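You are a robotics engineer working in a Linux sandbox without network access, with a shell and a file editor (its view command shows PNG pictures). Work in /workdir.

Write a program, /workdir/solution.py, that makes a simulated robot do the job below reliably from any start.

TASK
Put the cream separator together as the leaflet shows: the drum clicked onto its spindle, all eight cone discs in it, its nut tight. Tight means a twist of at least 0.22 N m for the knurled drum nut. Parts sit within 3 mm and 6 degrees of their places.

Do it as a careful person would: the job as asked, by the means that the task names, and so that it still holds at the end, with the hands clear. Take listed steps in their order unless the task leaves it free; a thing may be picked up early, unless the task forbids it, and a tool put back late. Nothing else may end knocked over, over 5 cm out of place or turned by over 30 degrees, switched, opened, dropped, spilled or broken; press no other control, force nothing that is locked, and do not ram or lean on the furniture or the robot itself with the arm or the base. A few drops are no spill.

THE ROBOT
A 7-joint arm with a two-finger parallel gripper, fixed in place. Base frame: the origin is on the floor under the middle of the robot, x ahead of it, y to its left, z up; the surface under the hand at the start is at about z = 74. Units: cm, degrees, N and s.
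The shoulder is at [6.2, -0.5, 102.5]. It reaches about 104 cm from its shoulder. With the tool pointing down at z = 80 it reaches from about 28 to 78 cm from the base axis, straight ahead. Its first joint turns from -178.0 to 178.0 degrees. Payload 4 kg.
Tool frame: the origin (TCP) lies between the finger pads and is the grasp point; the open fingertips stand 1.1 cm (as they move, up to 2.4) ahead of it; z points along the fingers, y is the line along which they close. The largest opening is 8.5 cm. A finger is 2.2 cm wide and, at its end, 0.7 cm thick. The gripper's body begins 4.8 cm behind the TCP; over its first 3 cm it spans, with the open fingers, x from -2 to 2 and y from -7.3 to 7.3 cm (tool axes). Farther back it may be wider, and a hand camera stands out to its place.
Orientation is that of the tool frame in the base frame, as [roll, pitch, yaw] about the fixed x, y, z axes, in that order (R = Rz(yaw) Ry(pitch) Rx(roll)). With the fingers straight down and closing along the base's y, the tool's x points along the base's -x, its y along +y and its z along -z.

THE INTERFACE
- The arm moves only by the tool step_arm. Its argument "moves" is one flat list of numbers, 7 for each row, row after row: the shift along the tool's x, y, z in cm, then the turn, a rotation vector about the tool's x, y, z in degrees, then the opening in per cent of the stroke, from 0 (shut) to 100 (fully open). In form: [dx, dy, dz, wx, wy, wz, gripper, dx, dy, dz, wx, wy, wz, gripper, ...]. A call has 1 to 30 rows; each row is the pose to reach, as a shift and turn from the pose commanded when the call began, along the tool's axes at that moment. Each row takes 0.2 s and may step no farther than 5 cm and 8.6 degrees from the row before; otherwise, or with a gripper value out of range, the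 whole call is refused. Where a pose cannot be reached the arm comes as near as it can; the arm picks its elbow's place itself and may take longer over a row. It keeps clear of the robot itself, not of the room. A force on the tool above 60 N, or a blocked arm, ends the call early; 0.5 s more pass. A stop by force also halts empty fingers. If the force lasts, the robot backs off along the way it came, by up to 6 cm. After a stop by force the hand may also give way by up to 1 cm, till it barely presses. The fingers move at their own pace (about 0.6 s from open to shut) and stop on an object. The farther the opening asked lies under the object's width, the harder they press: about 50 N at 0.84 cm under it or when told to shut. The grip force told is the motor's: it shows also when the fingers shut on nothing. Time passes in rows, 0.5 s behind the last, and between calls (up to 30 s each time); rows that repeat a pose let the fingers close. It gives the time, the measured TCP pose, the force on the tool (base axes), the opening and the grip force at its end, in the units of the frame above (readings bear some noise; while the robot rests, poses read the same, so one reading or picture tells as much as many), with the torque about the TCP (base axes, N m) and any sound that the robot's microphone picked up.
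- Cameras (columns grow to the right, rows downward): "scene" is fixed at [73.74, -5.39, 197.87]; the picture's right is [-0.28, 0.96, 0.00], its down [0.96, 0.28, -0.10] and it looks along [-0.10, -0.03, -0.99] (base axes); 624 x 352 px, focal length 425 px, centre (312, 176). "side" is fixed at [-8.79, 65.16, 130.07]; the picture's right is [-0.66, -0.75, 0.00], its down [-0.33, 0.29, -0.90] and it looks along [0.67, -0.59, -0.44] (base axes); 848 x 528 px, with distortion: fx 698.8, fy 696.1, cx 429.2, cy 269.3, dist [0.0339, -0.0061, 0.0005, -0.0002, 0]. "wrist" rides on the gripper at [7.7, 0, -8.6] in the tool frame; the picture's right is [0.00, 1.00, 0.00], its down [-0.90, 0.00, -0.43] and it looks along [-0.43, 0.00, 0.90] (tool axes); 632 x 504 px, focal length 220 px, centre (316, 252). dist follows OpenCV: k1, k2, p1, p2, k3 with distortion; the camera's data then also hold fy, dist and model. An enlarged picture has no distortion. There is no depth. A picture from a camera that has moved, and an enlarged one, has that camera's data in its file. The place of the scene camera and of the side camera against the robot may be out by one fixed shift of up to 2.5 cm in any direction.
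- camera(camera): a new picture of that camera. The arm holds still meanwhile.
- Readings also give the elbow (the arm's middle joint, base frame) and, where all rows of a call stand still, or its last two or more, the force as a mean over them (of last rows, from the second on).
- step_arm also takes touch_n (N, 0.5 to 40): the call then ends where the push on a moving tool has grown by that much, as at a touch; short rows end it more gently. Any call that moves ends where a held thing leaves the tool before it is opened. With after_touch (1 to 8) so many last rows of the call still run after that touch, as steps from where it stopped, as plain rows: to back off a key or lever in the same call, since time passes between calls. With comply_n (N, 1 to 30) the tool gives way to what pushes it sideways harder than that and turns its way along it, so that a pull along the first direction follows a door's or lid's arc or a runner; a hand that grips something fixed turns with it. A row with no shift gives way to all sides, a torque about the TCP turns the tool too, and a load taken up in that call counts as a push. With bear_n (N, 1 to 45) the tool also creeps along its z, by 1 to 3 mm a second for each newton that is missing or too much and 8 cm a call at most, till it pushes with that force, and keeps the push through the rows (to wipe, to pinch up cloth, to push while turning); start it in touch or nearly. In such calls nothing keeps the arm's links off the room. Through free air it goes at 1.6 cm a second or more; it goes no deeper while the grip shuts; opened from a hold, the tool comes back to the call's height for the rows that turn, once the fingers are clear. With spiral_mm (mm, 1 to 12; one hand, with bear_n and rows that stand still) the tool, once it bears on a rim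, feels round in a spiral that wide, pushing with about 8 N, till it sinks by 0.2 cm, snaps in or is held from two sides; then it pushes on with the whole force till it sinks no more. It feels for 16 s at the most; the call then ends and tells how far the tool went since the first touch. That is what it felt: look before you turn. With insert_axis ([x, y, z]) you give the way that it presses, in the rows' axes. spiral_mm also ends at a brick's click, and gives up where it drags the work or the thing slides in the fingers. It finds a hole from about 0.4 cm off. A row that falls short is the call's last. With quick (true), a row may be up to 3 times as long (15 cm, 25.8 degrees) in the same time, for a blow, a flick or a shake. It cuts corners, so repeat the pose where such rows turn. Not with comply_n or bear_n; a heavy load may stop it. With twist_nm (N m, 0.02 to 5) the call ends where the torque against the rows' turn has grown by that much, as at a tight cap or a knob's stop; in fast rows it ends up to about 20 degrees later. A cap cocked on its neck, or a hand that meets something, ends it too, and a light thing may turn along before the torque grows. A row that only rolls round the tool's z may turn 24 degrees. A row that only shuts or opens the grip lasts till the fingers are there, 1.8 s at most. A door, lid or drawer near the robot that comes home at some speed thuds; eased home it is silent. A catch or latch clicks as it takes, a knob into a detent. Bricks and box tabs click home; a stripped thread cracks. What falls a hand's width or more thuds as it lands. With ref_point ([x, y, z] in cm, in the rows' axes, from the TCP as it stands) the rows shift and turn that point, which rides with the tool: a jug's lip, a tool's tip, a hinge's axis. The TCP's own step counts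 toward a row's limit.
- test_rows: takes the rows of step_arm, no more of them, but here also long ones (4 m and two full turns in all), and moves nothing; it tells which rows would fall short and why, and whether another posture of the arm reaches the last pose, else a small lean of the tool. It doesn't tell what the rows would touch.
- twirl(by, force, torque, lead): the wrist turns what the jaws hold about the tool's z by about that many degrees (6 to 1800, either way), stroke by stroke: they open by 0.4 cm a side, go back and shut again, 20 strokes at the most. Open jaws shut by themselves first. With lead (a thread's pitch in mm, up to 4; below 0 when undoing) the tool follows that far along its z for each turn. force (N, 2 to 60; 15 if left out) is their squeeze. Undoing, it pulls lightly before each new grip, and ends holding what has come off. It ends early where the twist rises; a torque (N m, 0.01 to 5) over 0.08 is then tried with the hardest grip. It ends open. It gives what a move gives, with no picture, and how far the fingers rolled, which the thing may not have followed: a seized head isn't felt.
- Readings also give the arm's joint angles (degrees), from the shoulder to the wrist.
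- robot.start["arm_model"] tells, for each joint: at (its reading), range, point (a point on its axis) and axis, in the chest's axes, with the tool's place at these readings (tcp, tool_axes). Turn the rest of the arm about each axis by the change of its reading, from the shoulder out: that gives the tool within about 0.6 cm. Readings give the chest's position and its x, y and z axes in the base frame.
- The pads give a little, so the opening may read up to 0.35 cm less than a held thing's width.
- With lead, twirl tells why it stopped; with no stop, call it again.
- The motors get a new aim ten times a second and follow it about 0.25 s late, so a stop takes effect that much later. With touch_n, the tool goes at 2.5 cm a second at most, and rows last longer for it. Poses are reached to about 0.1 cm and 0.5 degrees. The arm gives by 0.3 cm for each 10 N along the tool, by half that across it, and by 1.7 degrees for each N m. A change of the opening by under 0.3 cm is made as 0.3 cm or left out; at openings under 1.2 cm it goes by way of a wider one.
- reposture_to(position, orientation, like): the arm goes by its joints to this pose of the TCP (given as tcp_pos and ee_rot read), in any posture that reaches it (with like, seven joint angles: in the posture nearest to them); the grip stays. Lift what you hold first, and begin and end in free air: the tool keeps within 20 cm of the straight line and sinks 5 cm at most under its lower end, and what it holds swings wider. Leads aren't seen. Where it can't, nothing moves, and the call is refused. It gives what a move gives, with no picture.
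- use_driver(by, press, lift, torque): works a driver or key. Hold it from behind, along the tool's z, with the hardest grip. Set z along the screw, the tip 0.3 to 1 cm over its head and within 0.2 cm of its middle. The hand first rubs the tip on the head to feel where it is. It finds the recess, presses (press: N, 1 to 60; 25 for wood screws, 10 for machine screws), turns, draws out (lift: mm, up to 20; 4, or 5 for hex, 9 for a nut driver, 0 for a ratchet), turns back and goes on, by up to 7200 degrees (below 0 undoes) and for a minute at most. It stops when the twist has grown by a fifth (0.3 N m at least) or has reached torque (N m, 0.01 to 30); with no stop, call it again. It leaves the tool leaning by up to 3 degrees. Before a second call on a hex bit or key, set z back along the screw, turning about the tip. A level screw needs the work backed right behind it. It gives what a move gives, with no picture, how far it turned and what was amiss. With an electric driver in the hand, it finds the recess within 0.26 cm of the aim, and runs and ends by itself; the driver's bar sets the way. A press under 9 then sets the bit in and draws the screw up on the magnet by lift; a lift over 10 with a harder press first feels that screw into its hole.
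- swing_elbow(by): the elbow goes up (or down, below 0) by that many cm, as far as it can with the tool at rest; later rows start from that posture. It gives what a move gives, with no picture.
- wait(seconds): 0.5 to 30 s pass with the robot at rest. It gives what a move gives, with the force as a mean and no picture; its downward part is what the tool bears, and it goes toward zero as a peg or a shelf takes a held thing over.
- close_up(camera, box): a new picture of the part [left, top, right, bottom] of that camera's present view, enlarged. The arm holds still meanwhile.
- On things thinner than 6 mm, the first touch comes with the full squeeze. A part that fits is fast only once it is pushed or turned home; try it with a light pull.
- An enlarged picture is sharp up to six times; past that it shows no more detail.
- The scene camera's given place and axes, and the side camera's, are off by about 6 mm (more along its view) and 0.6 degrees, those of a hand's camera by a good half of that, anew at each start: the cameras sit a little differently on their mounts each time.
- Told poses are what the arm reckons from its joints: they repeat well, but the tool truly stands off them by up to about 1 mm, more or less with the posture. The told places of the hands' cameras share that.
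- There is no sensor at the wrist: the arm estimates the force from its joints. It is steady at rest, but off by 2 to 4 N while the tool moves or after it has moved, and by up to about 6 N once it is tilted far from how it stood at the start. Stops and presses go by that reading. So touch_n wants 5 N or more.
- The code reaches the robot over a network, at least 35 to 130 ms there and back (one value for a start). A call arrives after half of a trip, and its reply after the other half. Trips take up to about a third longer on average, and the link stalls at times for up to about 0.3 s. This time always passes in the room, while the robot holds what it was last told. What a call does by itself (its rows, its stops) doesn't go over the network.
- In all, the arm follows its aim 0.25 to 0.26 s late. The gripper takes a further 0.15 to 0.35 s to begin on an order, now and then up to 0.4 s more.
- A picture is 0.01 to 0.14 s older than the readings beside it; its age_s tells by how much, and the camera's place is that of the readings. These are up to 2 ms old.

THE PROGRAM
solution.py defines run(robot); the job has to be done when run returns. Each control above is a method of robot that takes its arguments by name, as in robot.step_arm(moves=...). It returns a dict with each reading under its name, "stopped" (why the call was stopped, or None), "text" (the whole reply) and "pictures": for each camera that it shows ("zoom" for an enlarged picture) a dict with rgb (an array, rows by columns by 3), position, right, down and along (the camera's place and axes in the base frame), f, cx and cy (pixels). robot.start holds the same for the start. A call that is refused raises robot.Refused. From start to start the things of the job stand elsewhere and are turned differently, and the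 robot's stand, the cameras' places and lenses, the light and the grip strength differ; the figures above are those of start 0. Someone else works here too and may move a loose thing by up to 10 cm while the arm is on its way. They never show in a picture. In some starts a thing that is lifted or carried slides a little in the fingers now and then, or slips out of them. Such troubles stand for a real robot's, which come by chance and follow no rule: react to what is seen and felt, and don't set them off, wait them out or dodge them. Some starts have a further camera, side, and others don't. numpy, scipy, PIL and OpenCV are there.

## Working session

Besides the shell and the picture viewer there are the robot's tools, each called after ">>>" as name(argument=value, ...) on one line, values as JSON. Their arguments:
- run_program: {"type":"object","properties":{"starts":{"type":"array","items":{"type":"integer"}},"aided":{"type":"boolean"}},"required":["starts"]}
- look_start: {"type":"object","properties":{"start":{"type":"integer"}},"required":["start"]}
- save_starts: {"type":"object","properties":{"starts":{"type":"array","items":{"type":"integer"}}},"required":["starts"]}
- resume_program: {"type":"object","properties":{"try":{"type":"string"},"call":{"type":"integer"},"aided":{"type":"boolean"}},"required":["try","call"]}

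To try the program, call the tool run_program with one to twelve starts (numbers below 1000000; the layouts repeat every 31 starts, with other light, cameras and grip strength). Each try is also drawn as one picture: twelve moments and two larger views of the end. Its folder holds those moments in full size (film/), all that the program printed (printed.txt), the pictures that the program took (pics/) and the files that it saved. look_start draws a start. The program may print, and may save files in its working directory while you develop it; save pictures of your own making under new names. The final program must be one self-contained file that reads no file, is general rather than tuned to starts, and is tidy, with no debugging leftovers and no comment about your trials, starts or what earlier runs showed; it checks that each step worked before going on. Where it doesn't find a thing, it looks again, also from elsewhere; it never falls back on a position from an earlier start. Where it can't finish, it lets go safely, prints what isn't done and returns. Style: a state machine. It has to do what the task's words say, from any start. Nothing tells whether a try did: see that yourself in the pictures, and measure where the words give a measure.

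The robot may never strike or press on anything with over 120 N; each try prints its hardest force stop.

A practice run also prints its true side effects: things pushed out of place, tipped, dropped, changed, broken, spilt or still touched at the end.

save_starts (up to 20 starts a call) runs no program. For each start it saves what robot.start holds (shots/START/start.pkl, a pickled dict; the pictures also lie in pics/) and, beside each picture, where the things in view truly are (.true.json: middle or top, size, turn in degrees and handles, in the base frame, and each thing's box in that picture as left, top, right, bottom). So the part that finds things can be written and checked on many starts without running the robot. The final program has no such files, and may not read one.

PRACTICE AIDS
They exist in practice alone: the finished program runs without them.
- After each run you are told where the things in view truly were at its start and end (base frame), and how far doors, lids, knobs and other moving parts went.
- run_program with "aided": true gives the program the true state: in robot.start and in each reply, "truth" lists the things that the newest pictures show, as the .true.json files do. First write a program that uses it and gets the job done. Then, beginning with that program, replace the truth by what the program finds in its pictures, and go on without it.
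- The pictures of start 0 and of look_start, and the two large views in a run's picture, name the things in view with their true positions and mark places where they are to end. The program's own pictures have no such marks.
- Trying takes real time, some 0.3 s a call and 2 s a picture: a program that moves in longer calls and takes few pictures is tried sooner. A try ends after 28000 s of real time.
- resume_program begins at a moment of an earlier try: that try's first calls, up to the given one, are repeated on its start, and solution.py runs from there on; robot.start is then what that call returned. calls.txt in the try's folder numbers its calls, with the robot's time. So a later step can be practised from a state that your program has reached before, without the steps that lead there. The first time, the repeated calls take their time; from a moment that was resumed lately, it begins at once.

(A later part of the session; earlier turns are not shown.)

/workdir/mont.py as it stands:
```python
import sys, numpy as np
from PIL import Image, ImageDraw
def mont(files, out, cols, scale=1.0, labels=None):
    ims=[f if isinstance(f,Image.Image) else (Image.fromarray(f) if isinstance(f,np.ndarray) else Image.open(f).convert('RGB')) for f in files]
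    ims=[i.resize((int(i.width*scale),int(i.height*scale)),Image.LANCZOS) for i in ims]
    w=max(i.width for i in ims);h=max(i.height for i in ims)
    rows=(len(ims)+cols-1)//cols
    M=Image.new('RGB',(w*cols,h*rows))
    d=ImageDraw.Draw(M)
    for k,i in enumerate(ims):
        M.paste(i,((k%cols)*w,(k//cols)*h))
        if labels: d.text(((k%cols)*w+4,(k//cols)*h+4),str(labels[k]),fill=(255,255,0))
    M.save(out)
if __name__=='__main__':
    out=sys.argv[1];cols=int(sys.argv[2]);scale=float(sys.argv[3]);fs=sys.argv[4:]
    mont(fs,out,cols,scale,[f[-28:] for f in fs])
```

>>> run_program(starts=[0])

```text
start 0: the program ran to its end; ended at 91 s after 74 calls; force stops 0; side effects: none; picture: runs/004_start0/film.png
truly, at the start (base frame, cm): rubber ring middle [62.4, 26.8, 76.0], turned -89.0 degrees; cone disc middle [45.2, 37.0, 77.1], turned -89.0 degrees; cone disc middle [45.4, 28.5, 77.1], turned -89.0 degrees; cone disc middle [45.6, 20.0, 77.1], turned -89.0 degrees; cone disc middle [45.8, 11.5, 77.1], turned -89.0 degrees; cone disc middle [53.7, 37.2, 77.1], turned -89.0 degrees; cone disc middle [53.9, 28.7, 77.1], turned -89.0 degrees; cone disc middle [54.1, 20.2, 77.1], turned -89.0 degrees; cone disc middle [54.3, 11.7, 77.1], turned -89.0 degrees; necked disc middle [62.2, 37.3, 77.8], turned -89.0 degrees; drum hood middle [46.8, -24.4, 78.4], turned 42.0 degrees; milk spout middle [77.0, -10.3, 78.2], turned 109.0 degrees; cream spout middle [72.8, -35.1, 75.8], turned -2.0 degrees; float chamber middle [51.1, -38.9, 75.9], turned -99.0 degrees; float middle [73.4, 21.2, 75.1], turned -116.0 degrees; milk tank middle [45.8, -57.0, 78.2], turned -92.0 degrees
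truly, at the end (base frame, cm): rubber ring middle [62.4, 26.8, 76.0], turned -89.0 degrees; cone disc middle [45.2, 37.0, 77.1], turned -89.0 degrees; cone disc middle [45.4, 28.5, 77.1], turned -89.0 degrees; cone disc middle [45.6, 20.0, 77.1], turned -89.0 degrees; cone disc middle [45.8, 11.5, 77.1], turned -89.0 degrees; cone disc middle [53.7, 37.2, 77.1], turned -89.0 degrees; cone disc middle [53.9, 28.7, 77.1], turned -89.0 degrees; cone disc middle [54.1, 20.2, 77.1], turned -89.0 degrees; cone disc middle [54.3, 11.7, 77.1], turned -89.0 degrees; necked disc middle [62.2, 37.3, 77.8], turned -89.0 degrees; drum hood middle [46.8, -24.4, 78.4], turned 42.0 degrees; milk spout middle [77.0, -10.3, 78.2], turned 109.0 degrees; cream spout middle [72.8, -35.1, 75.8], turned -2.0 degrees; float chamber middle [51.1, -38.9, 75.9], turned -99.0 degrees; float middle [73.4, 21.2, 75.1], turned -116.0 degrees; milk tank middle [45.8, -57.0, 78.2], turned -92.0 degrees
 err [ 0.05 -0.08  0.06] [ 0.1 -0.4  0.3] None [-40.0, 50.8, -94.6, 78.4, 52.2, 100.6, 136.0] [2.3, -1.6, 2.7] 8.52 []
go t=58.5 [49.18  1.   88.95] err [-0.16  0.09 -0.1 ] [ 0.2  0.5 -0. ] None [-36.1, 65.0, -84.7, 88.6, 55.3, 93.9, 129.6] [1.4, -2.6, 5.3] 8.52 []
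go t=60.5 [38.39  1.   89.17] err [ 0.64 -0.04 -0.02] [-0.35  2.4   0.1 ] None [-59.1, 45.2, -97.8, 145.1, 88.2, 57.2, 83.0] [-0.4, 1.1, 1.8] 8.52 []
go t=61.9 [ 39.03   0.96 100.  ] err [0.07 0.   0.  ] [0.  0.2 0. ] None [-74.0, 42.4, -121.7, 131.0, 62.7, 67.2, 106.8] [-0.1, -0.4, 2.9] 8.52 []
go t=64.8 [51.08 28.5  88.95] err [ 0.08 -0.01  0.06] [ 0.02 -0.1  -0.1 ] None [2.1, 64.3, -72.1, 66.4, 48.8, 90.8, 117.3] [0.8, -2.5, 1.9] 8.52 []
go t=67.6 [41.63 28.5  89.68] err [-0.08  0.08 -0.16] [ 0.3   0.2  -0.17] None [13.9, 36.3, -58.8, 118.9, 77.2, 59.0, 61.1] [1.6, 1.8, 1.1] 8.52 []
go t=69.2 [ 41.55  28.58 100.  ] err [-0.03 -0.05  0.07] [-0.05 -0.   -0.09] None [4.2, 26.2, -69.7, 109.2, 60.6, 65.2, 80.9] [0.2, 2.3, 0.8] 8.52 []
go t=72.0 [68.08 26.8  89.95] err [-1.34 -0.02  0.46] [-0.28 -2.3  -0.1 ] None [21.1, 75.5, -57.9, 3.4, 52.7, 111.3, 154.7] [1.7, -1.7, 4.2] 8.52 []
go t=74.8 [57.29 26.8  90.17] err [ 0.04 -0.02  0.03] [ 0.15 -0.2   0.09] None [5.5, 41.8, -50.2, 100.7, 75.3, 52.0, 86.5] [-0.8, 1.5, 0.3] 8.52 []
go t=76.2 [ 57.33  26.78 100.  ] err [0.06 0.05 0.  ] [0.05 0.2  0.09] None [1.8, 35.0, -56.8, 91.9, 62.1, 60.4, 101.7] [0.0, 1.5, 1.3] 8.52 []
go t=78.7 [67.88 37.3  91.95] err [-2.49 -2.39  1.73] [-0.1  -9.4  -0.01] None [29.2, 72.6, -52.4, 2.7, 50.2, 107.9, 148.1] [2.5, -1.0, 2.1] 8.52 []
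go t=81.2 [57.09 37.3  92.17] err [ 0.02  0.02 -0.02] [ 0.05 -0.3   0.26] None [20.0, 46.3, -48.0, 85.1, 70.2, 61.1, 89.1] [-1.4, 1.6, 2.3] 8.52 []
go t=82.4 [ 57.11  37.32 100.  ] err [ 0.05 -0.02  0.07] [-0.   0.4  0. ] None [19.1, 41.6, -51.4, 77.7, 62.9, 68.4, 99.1] [0.1, 0.0, 1.1] 8.52 []
go t=84.9 [68.38 12.   96.95] err [-0.26  0.73  0.06] [ 0.04 -1.4  -0.2 ] None [8.6, 69.1, -52.1, 6.6, 47.5, 116.9, 165.1] [0.9, -0.1, 4.3] 8.52 []
go t=87.8 [54.91 12.   96.14] err [-0.01 -0.05  0.01] [-0.15 -0.2  -0.09] None [-22.4, 25.7, -56.6, 113.0, 61.7, 39.0, 108.3] [0.8, 0.8, 0.3] 8.52 []
go t=88.8 [ 54.9   11.95 100.  ] err [0.07 0.11 0.06] [-0.   0.2  0. ] None [-26.8, 23.4, -62.1, 108.5, 53.6, 43.8, 116.9] [-0.2, 0.7, 1.4] 8.52 []
go t=90.6 [ 62  30 108] err [ 0.05 -0.01 -0.08] [ 0.41 -0.   -0.23] None [9.5, 32.5, -51.0, 82.0, 65.2, 62.6, 104.2] [-1.9, 1.1, 3.4] 8.52 []
59.49121165275574
```

```bash
cd /workdir; cat runs/$(ls runs | tail -1)/printed.txt | cut -c1-220
```

```text
time: 2.8
tcp_pos: [50.03, 0.12, 111.95]
ee_rot: [180.0, 0.0, 180.0]
contact_force: [0.3, -2.8, 3.3]
wrist_torque: [0.41, 0.13, 0.03]
width: 8.52
grasp_force: 0.1
joint angles: [-11.5, 18.5, -17.2, 71.6, 5.4, 90.7, 175.2]
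elbow: [18.8, -3.2, 142.4]
joints allow a turn about the tool's z of: [360.0, 0.0]
chest position: [0.01, -0.0, 102.47]
chest axes: [[1.0, 0.0, 0.0], [0.0, 1.0, 0.0], [0.0, 0.0, 1.0]]
go t=2.8 [ 50   0 112] err [ 0.03  0.12 -0.05] [-0. -0.  0.] None [-11.5, 18.5, -17.2, 71.6, 5.4, 90.7, 175.2] [0.3, -2.8, 3.3] 8.52 []
go t=5.4 [63.88 -2.5  99.95] err [-0.13 -0.12  0.11] [-0.1 -0.1 -0. ] None [-8.9, 52.9, -23.3, 35.4, 17.4, 105.7, 175.4] [1.4, -0.8, 2.5] 8.52 []
go t=7.2 [ 55.57  -2.5  100.68] err [ 0.02 -0.01 -0.01] [0.23 0.   0.1 ] None [-37.1, 24.6, -48.5, 93.8, 24.3, 56.0, 162.2] [-0.1, -0.2, 0.9] 8.52 []
go t=9.4 [49.68 -2.5  98.72] err [ 0.08 -0.02 -0.01] [-0.31  0.1  -0.16] None [-66.1, 10.6, -66.9, 125.8, 28.9, 16.7, 157.6] [0.4, 1.3, 2.2] 8.52 []
go t=12.6 [ 56.78  -6.41 100.39] err [-2.18  1.2  -0.57] [10.19 -3.97 19.72] None [-45.4, 88.6, -139.6, 97.0, 85.9, 114.8, 175.1] [-0.6, -0.4, 2.0] 8.52 []
go t=16.4 [ 56.78   1.41 100.39] err [-0.04  0.02  0.07] [-0.1 -0.2 -0. ] None [-24.2, 50.4, -81.1, 81.6, 66.6, 99.6, 57.6] [0.9, -3.2, -0.3] 8.52 []
go t=19.4 [ 62.68 -16.    93.95] err [ 0.06  0.   -0.2 ] [-0.74  0.3  -0.29] None [-31.4, 71.7, -88.6, 39.8, 74.0, 115.0, 169.5] [1.2, -1.6, 4.1] 8.52 []
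go t=21.4 [ 51.34 -16.    93.96] err [0.01 0.06 0.05] [ 0.53 -0.6  -0.36] None [-73.9, 67.0, -104.8, 113.4, 81.4, 75.3, 135.2] [-0.2, 0.3, 1.6] 8.52 []
go t=24.0 [ 53.44 -22.16  93.4 ] err [-1.13  3.2   0.26] [14.11  2.37 27.03] None [-59.3, 100.6, -144.0, 101.4, 94.8, 117.3, 175.5] [0.1, 2.4, 2.1] 8.52 []
go t=25.0 [ 57.   -23.12  93.4 ] err [-4.69  4.16  0.28] [28.64  2.07 53.32] None [-59.3, 100.5, -143.9, 101.5, 94.8, 117.3, 175.5] [0.1, 2.3, 2.2] 8.52 []
go t=26.8 [ 52 -16 105] err [0.01 0.03 0.04] [ 0.2  0.3 -0. ] None [-51.2, 64.7, -112.4, 72.2, 70.1, 117.7, 149.0] [1.6, -1.2, 2.0] 8.52 []
go t=28.6 [ 51.68 -27.32  95.35] err [ 0.05 -0.02 -0.15] [-0.12 -0.    0.12] None [-56.2, 64.8, -82.6, 58.1, 57.9, 107.2, 145.7] [2.5, -0.8, 2.8] 8.52 []
go t=30.4 [ 41.94 -21.49  95.36] err [-0.08  0.06  0.03] [-0.03 -0.6  -0.07] None [-89.7, 49.3, -100.9, 123.4, 75.1, 66.3, 108.2] [1.0, -0.2, 1.0] 8.52 []
go t=31.6 [ 41.86 -21.43 102.  ] err [ 0.11 -0.05  0.  ] [-0.16  0.4   0.09] None [-92.8, 46.6, -109.3, 115.0, 65.7, 73.4, 116.9] [0.5, -1.0, -1.1] 8.52 []
go t=34.3 [ 55.4  -42.61  91.95] err [-0.4   0.51  0.28] [-0.12 -0.8  -0.37] None [-42.2, 74.4, -71.5, 5.0, 69.5, 115.1, 176.7] [0.2, -1.2, 2.7] 8.52 []
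go t=36.8 [ 47.27 -35.6   92.16] err [-0.03  0.06 -0.01] [ 0.38 -0.3   0.38] None [-85.6, 59.0, -87.8, 104.8, 83.1, 68.1, 116.4] [0.2, 0.7, 2.0] 8.52 []
go t=38.2 [ 47.24 -35.54 102.  ] err [0.   0.03 0.02] [-0.14  0.4  -0.09] None [-86.8, 52.4, -95.7, 94.6, 71.9, 76.4, 126.5] [0.6, 1.9, 0.2] 8.52 []
go t=40.8 [ 49.05 -61.66  95.95] err [-0.42  8.3   1.94] [ -0.61 -11.85  -4.67] None [-54.9, 69.0, -76.4, 8.4, 72.3, 108.8, 175.3] [-0.1, 0.2, 3.1] 8.52 []
go t=42.9 [ 42.56 -52.36  95.96] err [-0.03 -0.02 -0.01] [ 0.18 -0.2  -0.25] None [-91.3, 61.3, -86.3, 82.5, 79.7, 73.1, 132.0] [0.4, -0.9, 1.9] 8.52 []
go t=44.3 [ 42.53 -52.38 102.  ] err [0.01 0.01 0.04] [-0.1  0.3 -0. ] None [-90.2, 57.7, -89.9, 75.6, 75.5, 79.1, 137.2] [0.1, -1.0, -0.3] 8.52 []
go t=46.5 [ 77.83 -37.74  92.95] err [-15.93  -6.7    4.05] [  1.51 -16.49  12.53] None [-39.6, 70.0, -75.3, 6.6, 76.1, 103.6, 173.7] [-0.3, -0.2, 2.5] 8.52 []
go t=48.7 [ 67.79 -32.47  92.96] err [ 0.02 -0.01  0.03] [ 0.33 -0.1   0.07] None [-57.7, 66.4, -82.4, 70.9, 82.0, 72.0, 137.8] [-0.3, 1.4, 2.8] 8.52 []
go t=50.3 [ 67.81 -32.48 102.  ] err [-0.04 -0.01  0.05] [-0.24  0.1  -0.09] None [-55.3, 60.5, -85.8, 60.8, 76.2, 80.1, 145.3] [-0.2, -0.2, 2.1] 8.52 []
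go t=52.0 [ 82.63 -11.12  98.95] err [ -8.32 -11.89   1.71] [  1.16 -20.4   10.97] None [-20.3, 67.1, -75.5, 6.9, 75.2, 102.6, 174.8] [0.1, 0.1, 3.2] 8.52 []
go t=54.4 [69.61 -9.23 98.35] err [ 0.01  0.04 -0.03] [0.22 0.   0.04] None [-43.6, 59.7, -86.8, 79.0, 77.4, 75.0, 134.4] [0.6, 2.0, 1.0] 8.52 []
go t=55.4 [ 69.62  -9.19 102.  ] err [-0.01  0.02  0.01] [-0.38 -0.   -0.18] None [-43.0, 57.9, -89.4, 74.8, 75.3, 78.8, 137.7] [-1.1, 1.6, 1.4] 8.52 []
go t=57.0 [ 52   0 105] err [ 0.05 -0.08  0.06] [ 0.1 -0.4  0.3] None [-40.0, 50.8, -94.6, 78.4, 52.2, 100.6, 136.0] [2.3, -1.6, 2.7] 8.52 []
go t=58.5 [49.18  1.   88.95] err [-0.16  0.09 -0.1 ] [ 0.2  0.5 -0. ] None [-36.1, 65.0, -84.7, 88.6, 55.3, 93.9, 129.6] [1.4, -2.6, 5.3] 8.52 []
go t=60.5 [38.39  1.   89.17] err [ 0.64 -0.04 -0.02] [-0.35  2.4   0.1 ] None [-59.1, 45.2, -97.8, 145.1, 88.2, 57.2, 83.0] [-0.4, 1.1, 1.8] 8.52 []
go t=61.9 [ 39.03   0.96 100.  ] err [0.07 0.   0.  ] [0.  0.2 0. ] None [-74.0, 42.4, -121.7, 131.0, 62.7, 67.2, 106.8] [-0.1, -0.4, 2.9] 8.52 []
go t=64.8 [51.08 28.5  88.95] err [ 0.08 -0.01  0.06] [ 0.02 -0.1  -0.1 ] None [2.1, 64.3, -72.1, 66.4, 48.8, 90.8, 117.3] [0.8, -2.5, 1.9] 8.52 []
go t=67.6 [41.63 28.5  89.68] err [-0.08  0.08 -0.16] [ 0.3   0.2  -0.17] None [13.9, 36.3, -58.8, 118.9, 77.2, 59.0, 61.1] [1.6, 1.8, 1.1] 8.52 []
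go t=69.2 [ 41.55  28.58 100.  ] err [-0.03 -0.05  0.07] [-0.05 -0.   -0.09] None [4.2, 26.2, -69.7, 109.2, 60.6, 65.2, 80.9] [0.2, 2.3, 0.8] 8.52 []
go t=72.0 [68.08 26.8  89.95] err [-1.34 -0.02  0.46] [-0.28 -2.3  -0.1 ] None [21.1, 75.5, -57.9, 3.4, 52.7, 111.3, 154.7] [1.7, -1.7, 4.2] 8.52 []
go t=74.8 [57.29 26.8  90.17] err [ 0.04 -0.02  0.03] [ 0.15 -0.2   0.09] None [5.5, 41.8, -50.2, 100.7, 75.3, 52.0, 86.5] [-0.8, 1.5, 0.3] 8.52 []
go t=76.2 [ 57.33  26.78 100.  ] err [0.06 0.05 0.  ] [0.05 0.2  0.09] None [1.8, 35.0, -56.8, 91.9, 62.1, 60.4, 101.7] [0.0, 1.5, 1.3] 8.52 []
go t=78.7 [67.88 37.3  91.95] err [-2.49 -2.39  1.73] [-0.1  -9.4  -0.01] None [29.2, 72.6, -52.4, 2.7, 50.2, 107.9, 148.1] [2.5, -1.0, 2.1] 8.52 []
go t=81.2 [57.09 37.3  92.17] err [ 0.02  0.02 -0.02] [ 0.05 -0.3   0.26] None [20.0, 46.3, -48.0, 85.1, 70.2, 61.1, 89.1] [-1.4, 1.6, 2.3] 8.52 []
go t=82.4 [ 57.11  37.32 100.  ] err [ 0.05 -0.02  0.07] [-0.   0.4  0. ] None [19.1, 41.6, -51.4, 77.7, 62.9, 68.4, 99.1] [0.1, 0.0, 1.1] 8.52 []
go t=84.9 [68.38 12.   96.95] err [-0.26  0.73  0.06] [ 0.04 -1.4  -0.2 ] None [8.6, 69.1, -52.1, 6.6, 47.5, 116.9, 165.1] [0.9, -0.1, 4.3] 8.52 []
go t=87.8 [54.91 12.   96.14] err [-0.01 -0.05  0.01] [-0.15 -0.2  -0.09] None [-22.4, 25.7, -56.6, 113.0, 61.7, 39.0, 108.3] [0.8, 0.8, 0.3] 8.52 []
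go t=88.8 [ 54.9   11.95 100.  ] err [0.07 0.11 0.06] [-0.   0.2  0. ] None [-26.8, 23.4, -62.1, 108.5, 53.6, 43.8, 116.9] [-0.2, 0.7, 1.4] 8.52 []
go t=90.6 [ 62  30 108] err [ 0.05 -0.01 -0.08] [ 0.41 -0.   -0.23] None [9.5, 32.5, -51.0, 82.0, 65.2, 62.6, 104.2] [-1.9, 1.1, 3.4] 8.52 []
59.49121165275574
```

```bash
cd /workdir; d=runs/004_start0; python3 mont.py v/a.png 3 1 $d/hous?.png $d/drum0.png $d/drum1.png $d/drum2.png $d/over.png; python3 mont.py v/b.png 3 1 $d/hood?.png $d/cham?.png $d/tank1.png $d/cream1.png $d/milk1.png $d/leaf.png $d/nut1.png;  python3 mont.py v/c.png 3 1 $d/nut0.png $d/disc?.png $d/ring?.png $d/neck?.png $d/plug?.png
```

```text
(no output)
```

View /workdir/v/a.png

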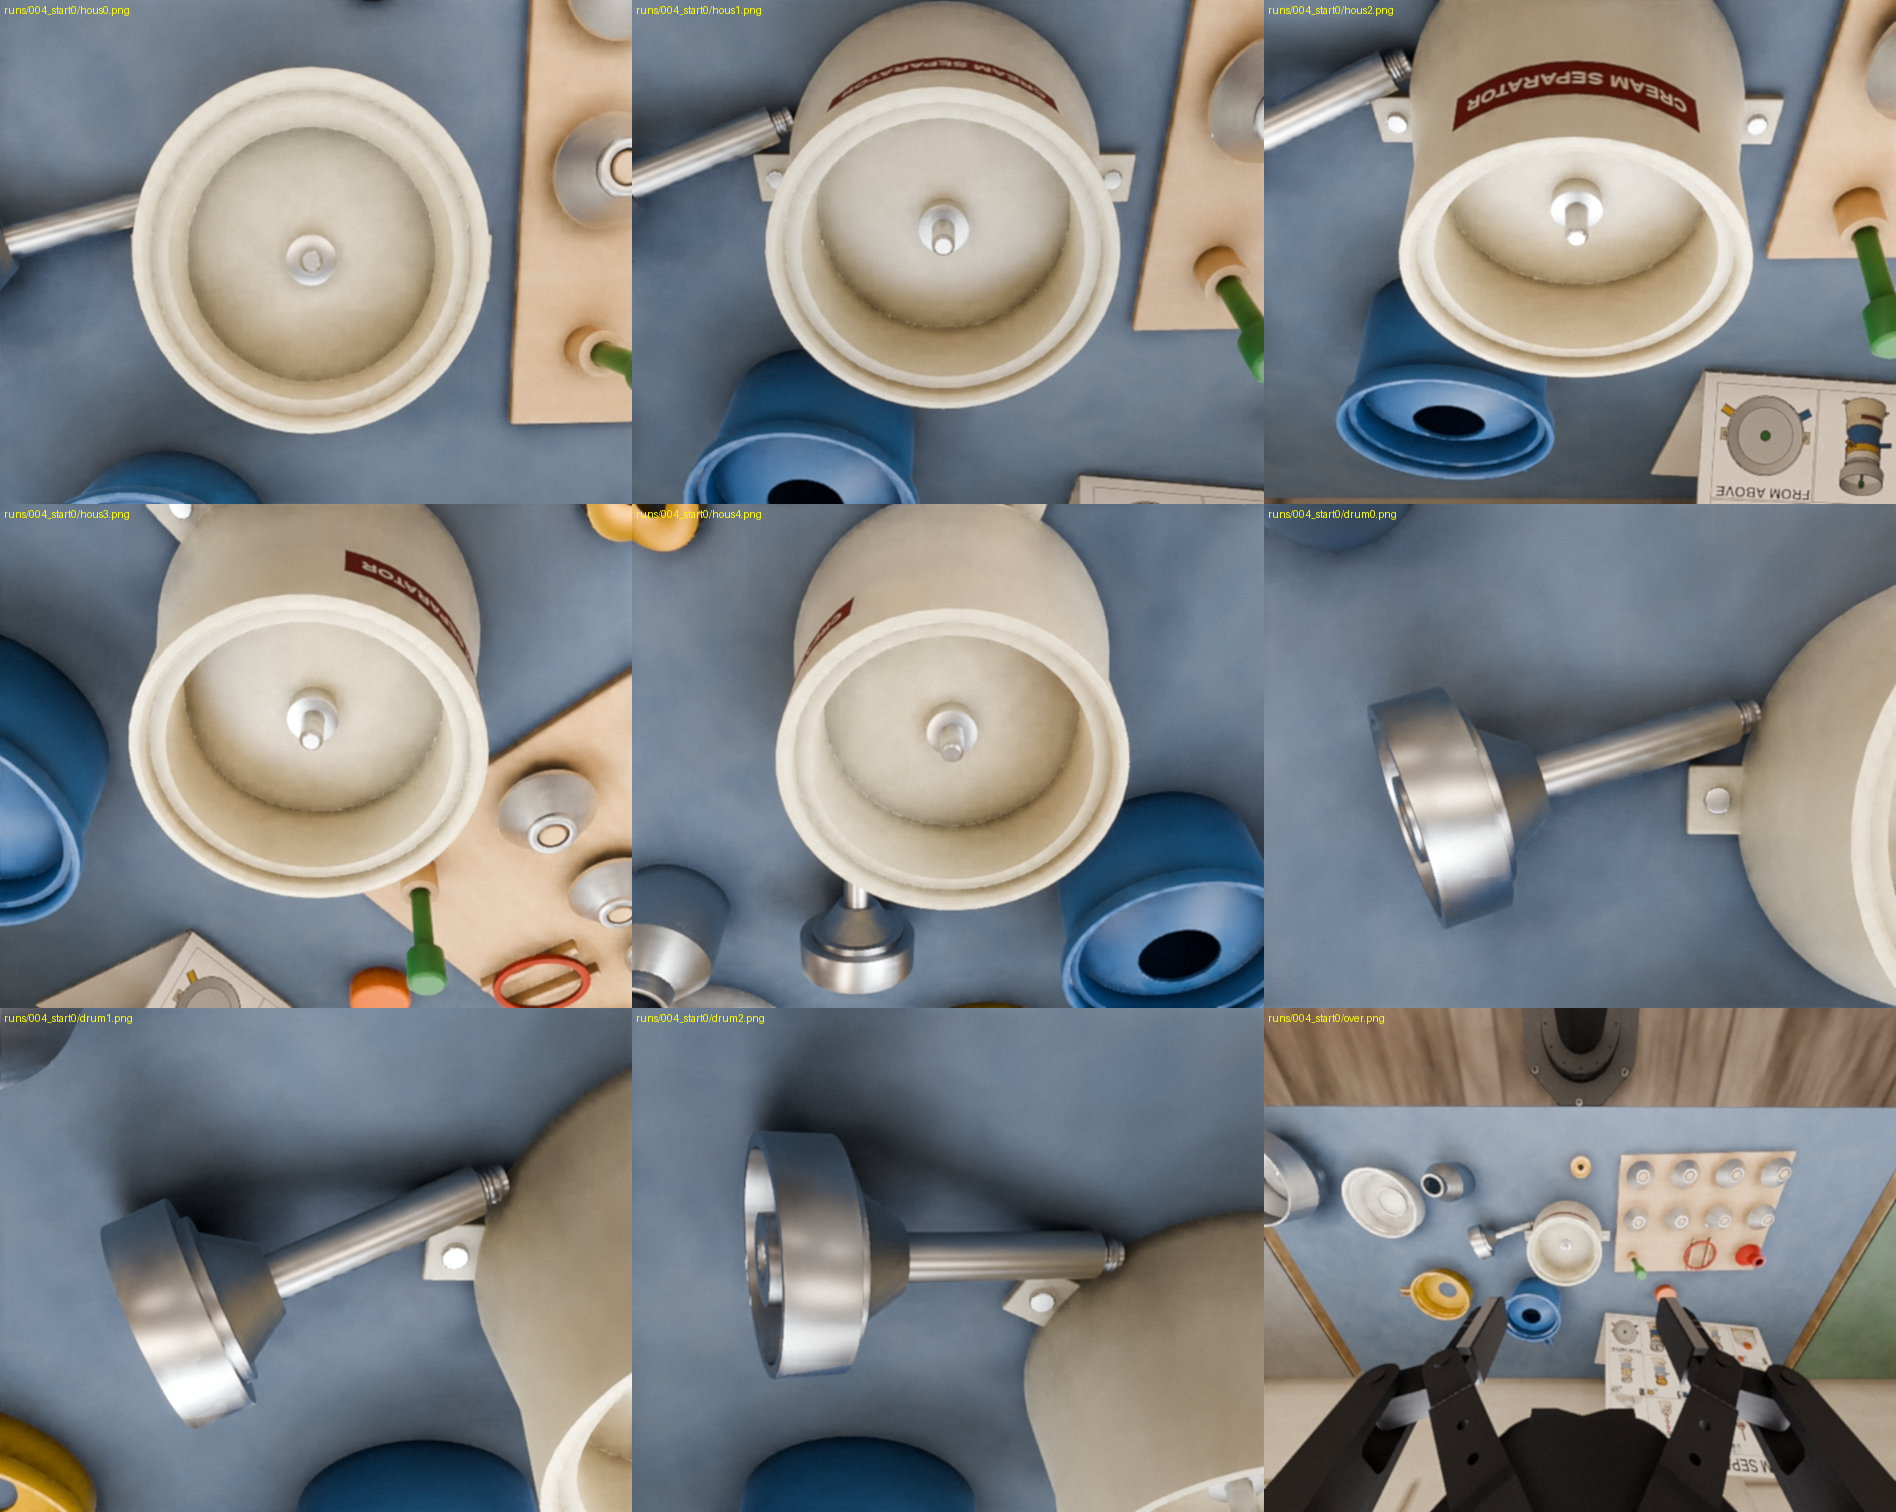

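View /workdir/v/b.png

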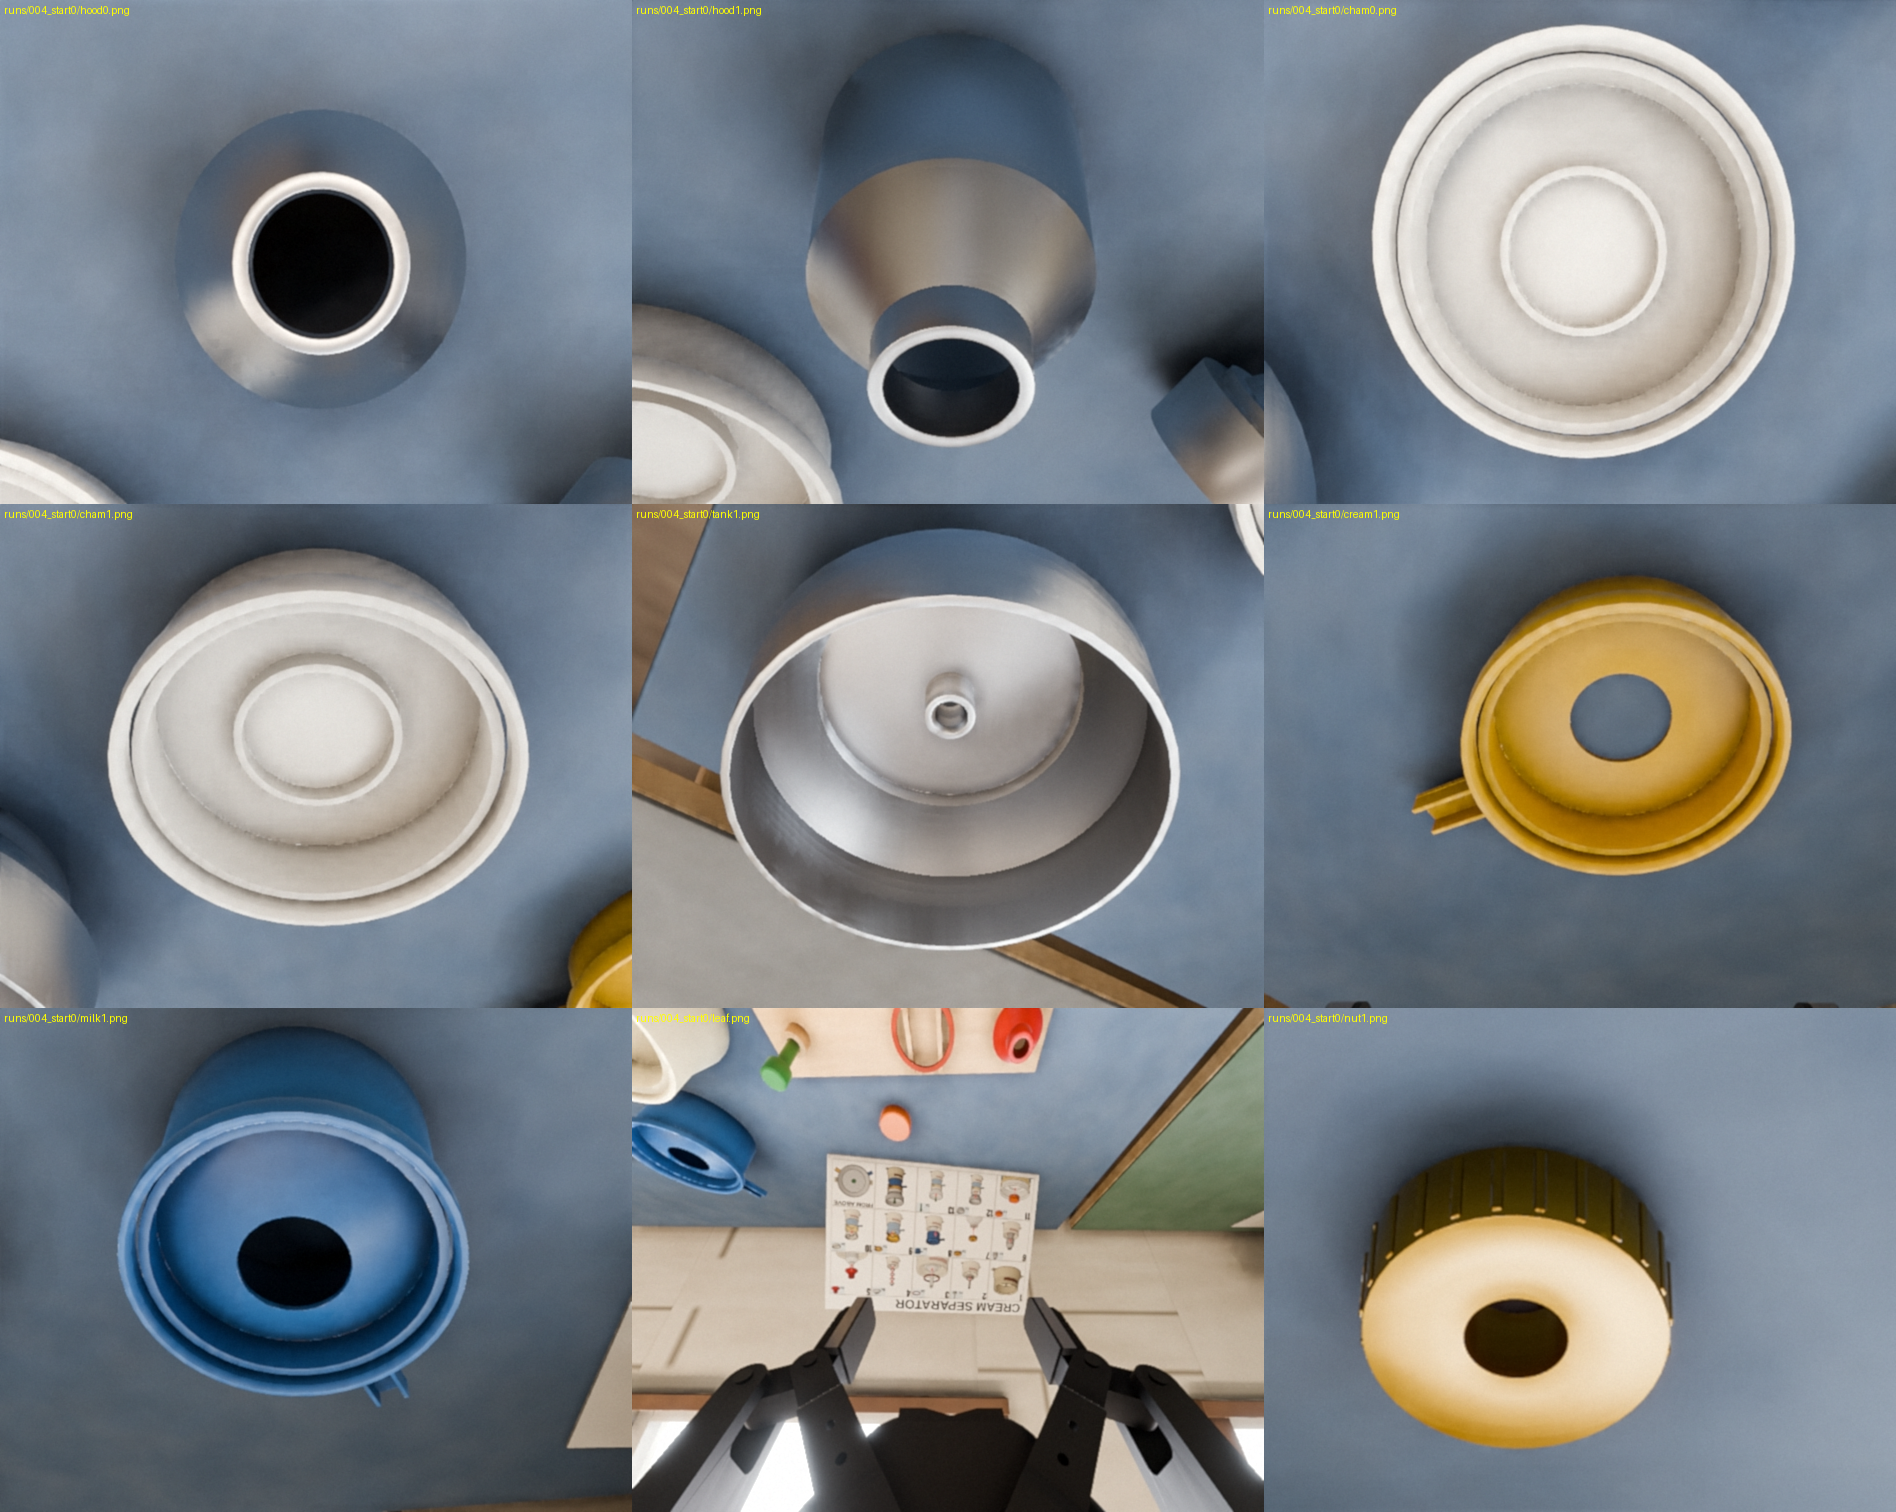

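View /workdir/v/c.png

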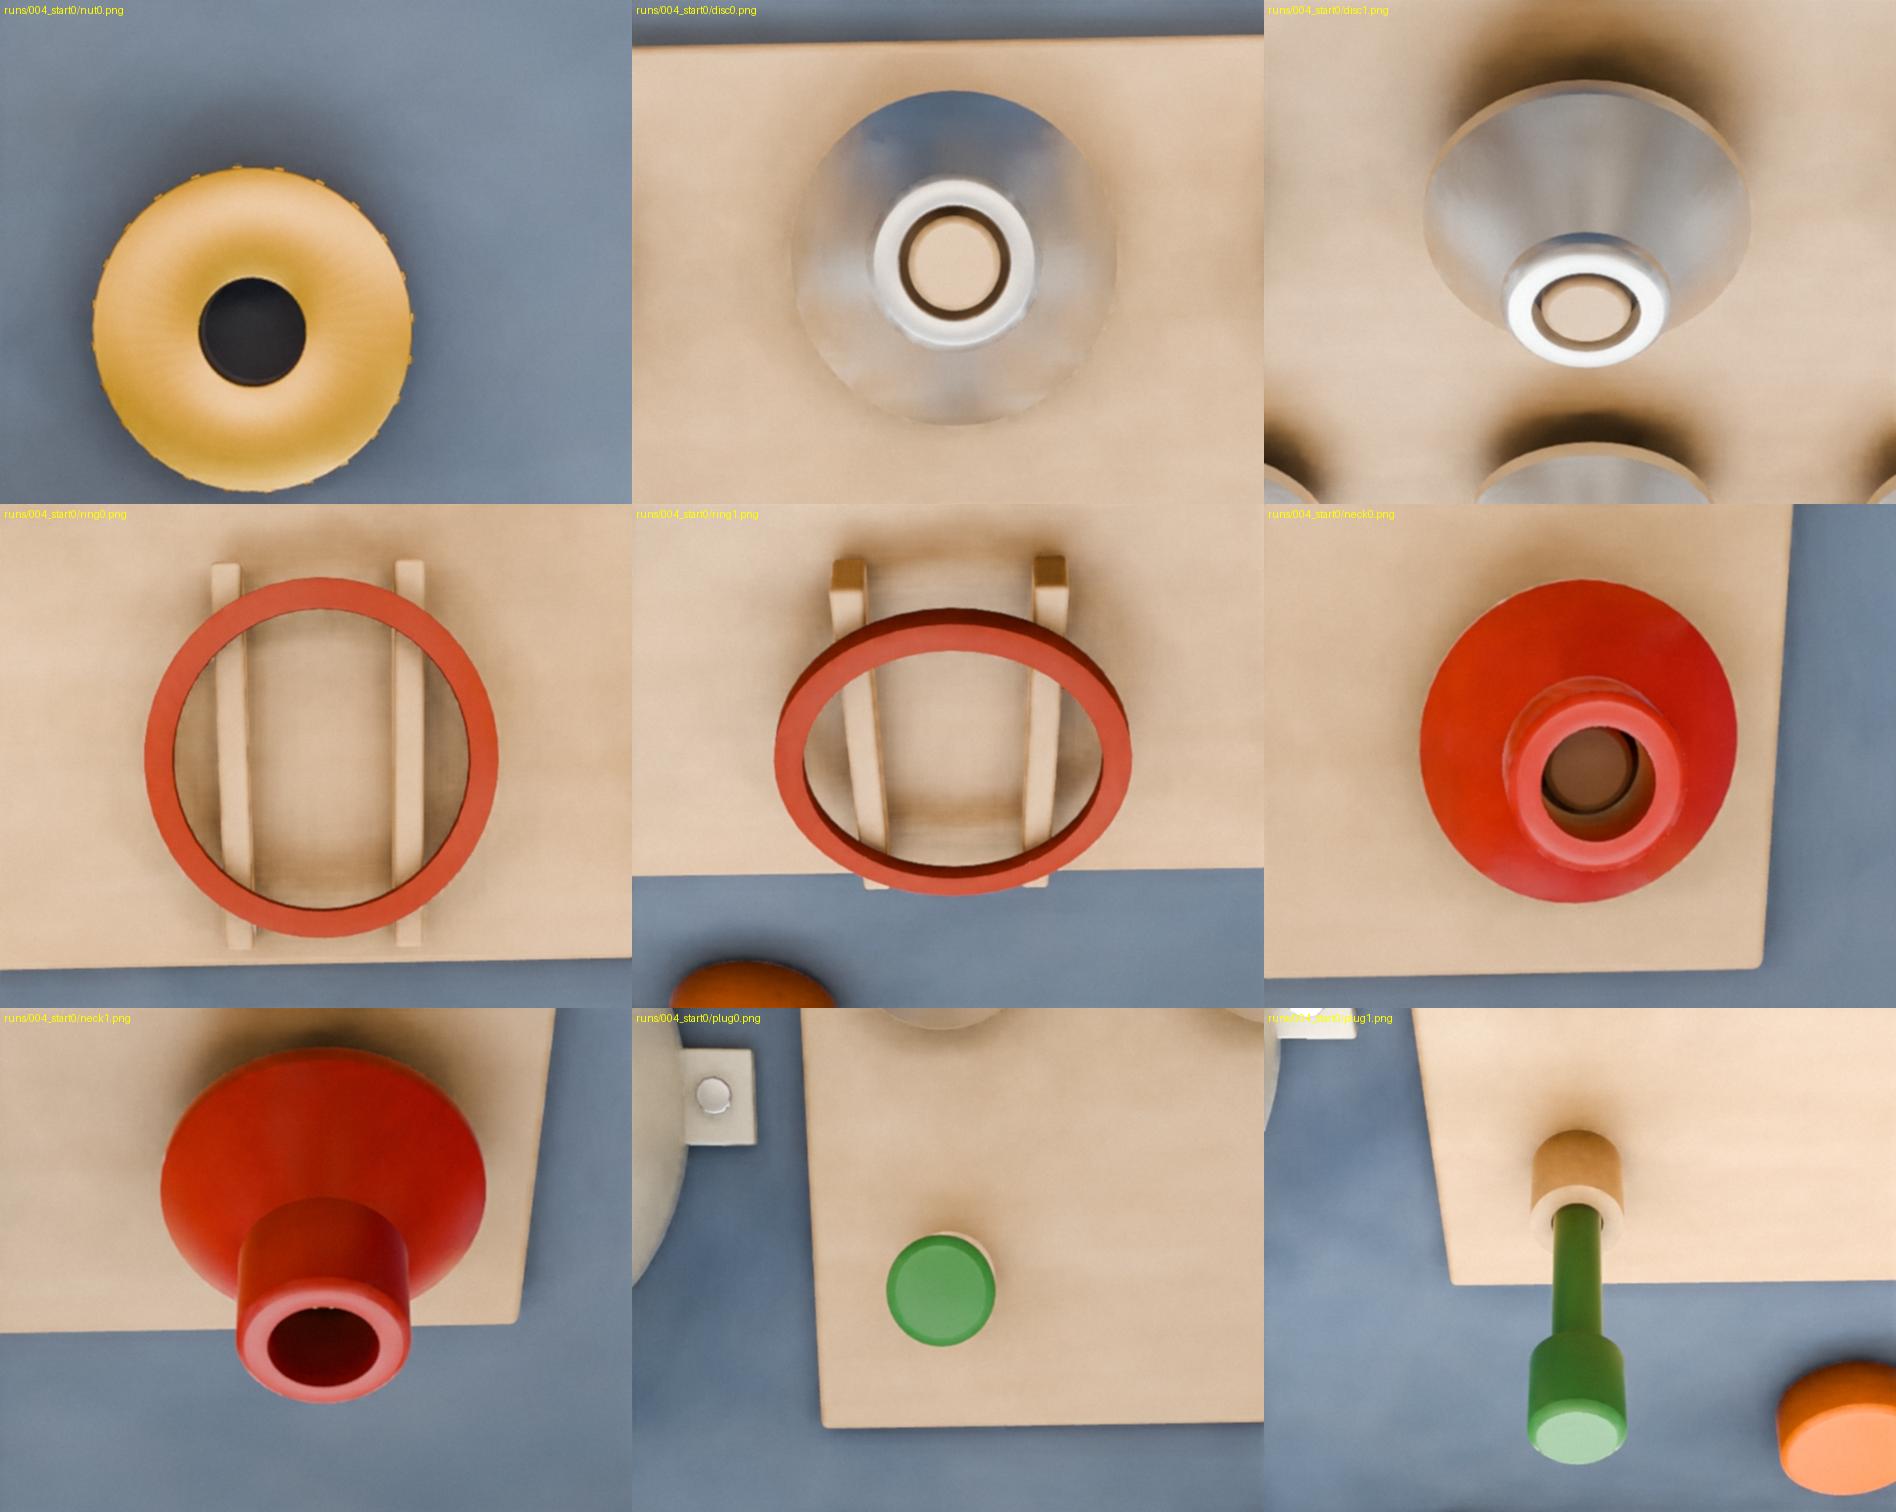

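```bash
cd /workdir; cat > meas.py <<'E'
import numpy as np, cv2, pickle
from PIL import Image
from scipy.spatial.transform import Rotation as Rot
from scipy.optimize import least_squares
class V:
    def __init__(s,path):
        p=pickle.load(open(path+'.pkl','rb')); s.name=path; s.p=p
        s.rgb=np.array(Image.open(path+'.png').convert('RGB')); s.im=cv2.GaussianBlur(s.rgb.astype(np.float32),(0,0),1.0)
        M=np.array([p['right'],p['down'],p['along']]).T; u,_,v=np.linalg.svd(M); s.M=u@v; s.C=np.array(p['position']); s.f,s.cx,s.cy=p['f'],p['cx'],p['cy']
    def pose(s,cal): return s.M@Rot.from_rotvec(cal[3:],degrees=True).as_matrix(), s.C+s.M@cal[:3]
    def proj(s,X,cal):
        M,C=s.pose(cal); q=(X-C)@M
        return np.stack([s.cx-.5+s.f*q[...,0]/q[...,2], s.cy-.5+s.f*q[...,1]/q[...,2]],-1)
    def back(s,uv,z,cal):
        M,C=s.pose(cal); d=M@[(uv[0]+.5-s.cx)/s.f,(uv[1]+.5-s.cy)/s.f,1]; return C+d*(z-C[2])/d[2]
    def samp(s,uv):
        sh=uv.shape[:-1]; u=uv.reshape(-1,uv.shape[-2],2).astype(np.float32)
        return cv2.remap(s.im,u[...,0],u[...,1],cv2.INTER_LINEAR,borderMode=cv2.BORDER_REPLICATE).reshape(*sh,3)
def circ(c,r,z,a): return np.stack([c[0]+r*np.cos(a),c[1]+r*np.sin(a),z+0*a],-1)
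def edges(v,c,r,z,cal,rng,n=90):
    a=np.linspace(0,2*np.pi,n,endpoint=False)
    uv=v.proj(circ(c,r,z,a),cal); t=v.proj(circ(c,r,z,a+.01),cal)-uv; t/=np.linalg.norm(t,axis=1)[:,None]; nn=np.stack([t[:,1],-t[:,0]],1)
    s=np.arange(-rng,rng+.01,.5); P=v.samp(uv[:,None]+s[None,:,None]*nn[:,None])
    g=np.linalg.norm(P[:,2:]-P[:,:-2],axis=2); k=g.argmax(1); ok=(k>0)&(k<g.shape[1]-1)&(g.max(1)>2.5)&(uv[:,0]>3)&(uv[:,1]>3)&(uv[:,0]<v.rgb.shape[1]-3)&(uv[:,1]<v.rgb.shape[0]-3)
    k=np.clip(k,1,g.shape[1]-2); i=np.arange(n); den=g[i,k-1]-2*g[i,k]+g[i,k+1]; off=s[k+1]+.25*(g[i,k-1]-g[i,k+1])/np.minimum(den,-1e-6)
    return a[ok],(uv+off[:,None]*nn)[ok],nn[ok]
def rzmap(vs,c,cal,rs,zs):
    a=np.linspace(0,2*np.pi,60,endpoint=False); out=[]
    for v in vs:
        m=np.zeros((len(zs),len(rs)))
        for i,z in enumerate(zs):
            X=np.stack([c[0]+rs[:,None]*np.cos(a),c[1]+rs[:,None]*np.sin(a),z+0*rs[:,None]*a],-1)
            uv=v.proj(X,cal); t=np.roll(uv,-1,1)-np.roll(uv,1,1); t/=np.linalg.norm(t,axis=2)[...,None]+1e-9; nn=np.stack([t[...,1],-t[...,0]],-1)
            g=np.linalg.norm(v.samp(uv+.7*nn)-v.samp(uv-.7*nn),axis=2); m[i]=(g/(g+8)).mean(1)
        out.append(m)
    return out
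def draw(v,c,cs,cal,img=None,k=1):
    if img is None: img=cv2.resize(v.rgb,None,fx=k,fy=k,interpolation=cv2.INTER_CUBIC)
    for r,z in cs:
        for u in v.proj(circ(c,r,z,np.linspace(0,2*np.pi,40,endpoint=False)),cal):
            cv2.circle(img,tuple(int(round(x)) for x in (u+.5)*k-.5),1,(255,0,255),-1)
    return img
def bundle(parts,cal,rngs=(12,8,5,3,3,2),fixcal=False):
    for rng in rngs:
        obs=[(pi,ci,v,*edges(v,p['c'],*c[:2],cal,rng)) for pi,p in enumerate(parts) for ci,c in enumerate(p['cs']) for v in p['v']]
        x0=np.r_[cal,np.concatenate([np.r_[p['c'],np.ravel([c[:2] for c in p['cs']])] for p in parts])]
        def un(x):
            o=6;L=[]
            for p in parts:
                n=len(p['cs']);L.append((x[o:o+2],x[o+2:o+2+2*n].reshape(n,2)));o+=2+2*n
            return (cal if fixcal else x[:6]),L
        def f(x):
            ca,L=un(x)
            r=[((v.proj(circ(L[pi][0],*L[pi][1][ci],a),ca)-uv)*nn).sum(1) for pi,ci,v,a,uv,nn in obs]
            r+=[[(L[pi][1][ci][1]-c[2])*300] for pi,p in enumerate(parts) for ci,c in enumerate(p['cs']) if len(c)>2]
            return np.concatenate(r+[x[:6]/.3,(x-x0)*.3])
        s=least_squares(f,x0,loss='cauchy',f_scale=max(.7,rng/4)); cal,L=un(s.x)
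        for p,(c,cs) in zip(parts,L): p['c']=c; p['cs']=[(*n,*o[2:]) for n,o in zip(cs,p['cs'])]
    for (pi,ci,v,a,uv,nn) in obs:
        e=((v.proj(circ(parts[pi]['c'],*parts[pi]['cs'][ci][:2],a),cal)-uv)*nn).sum(1)
        parts[pi].setdefault('e',{}).setdefault(ci,[]).append('%d/%.1f'%((abs(e)<1).sum(),np.median(abs(e)) if len(e) else 9))
    for p in parts:
        print(p['n'],np.round(p['c'],2))
        for ci,c in enumerate(p['cs']): print('   r %.3f z %.3f'%(c[0],c[1]-74),p['e'][ci])
        p.pop('e')
    print('cal',np.round(cal,3)); return cal
E
cat > m1.py <<'E'
from meas import *
from mont import mont
d='runs/004_start0/'
P=[dict(n='hous',v=[V(d+'hous%d'%i) for i in range(5)],c=None,cs=[(6.9,85)])]
cal=np.zeros(6)
vs=P[0]['v']
# spindle top triangulation
px=[(311,260),(311,244),(313,238),(311,236),(320,248)]
def tri(vs,px):
    return least_squares(lambda X:np.concatenate([v.proj(X,cal)-p for v,p in zip(vs,px)]),[58,0,82]).x
X=tri(vs,px);print(X)
for v,p in zip(vs,px): print(v.proj(X,cal)-p)
rs=np.arange(.2,8.5,.03);zs=np.arange(74,87,.05)
m=sum(rzmap(vs,X,cal,rs,zs))/5
from scipy.ndimage import maximum_filter
for i,j in sorted(zip(*np.where((m==maximum_filter(m,9))&(m>.3))),key=lambda t:-m[t])[:20]: print(round(rs[j],2),round(zs[i]-74,2),round(m[i,j],2))
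E
python3 m1.py
```

```text
[58.49469632 -2.78680325 82.03876836]
[-0.12579903 -1.7155568 ]
[-0.12893735  1.94664554]
[-1.16555695 -0.61605595]
[-2.69525761  1.99576827]
[-1.87529333 -3.15792486]
6.71 10.45 0.75
0.35 8.05 0.68
0.53 6.5 0.62
1.04 6.45 0.62
0.53 5.45 0.55
5.51 9.65 0.55
0.53 4.9 0.55
7.04 9.0 0.54
6.17 10.2 0.53
1.04 5.65 0.53
6.29 9.85 0.52
6.95 9.45 0.52
5.93 11.1 0.5
6.38 9.4 0.5
5.39 6.45 0.5
5.75 10.6 0.49
6.83 8.7 0.49
4.37 12.0 0.48
5.12 11.55 0.46
5.24 10.9 0.46
```

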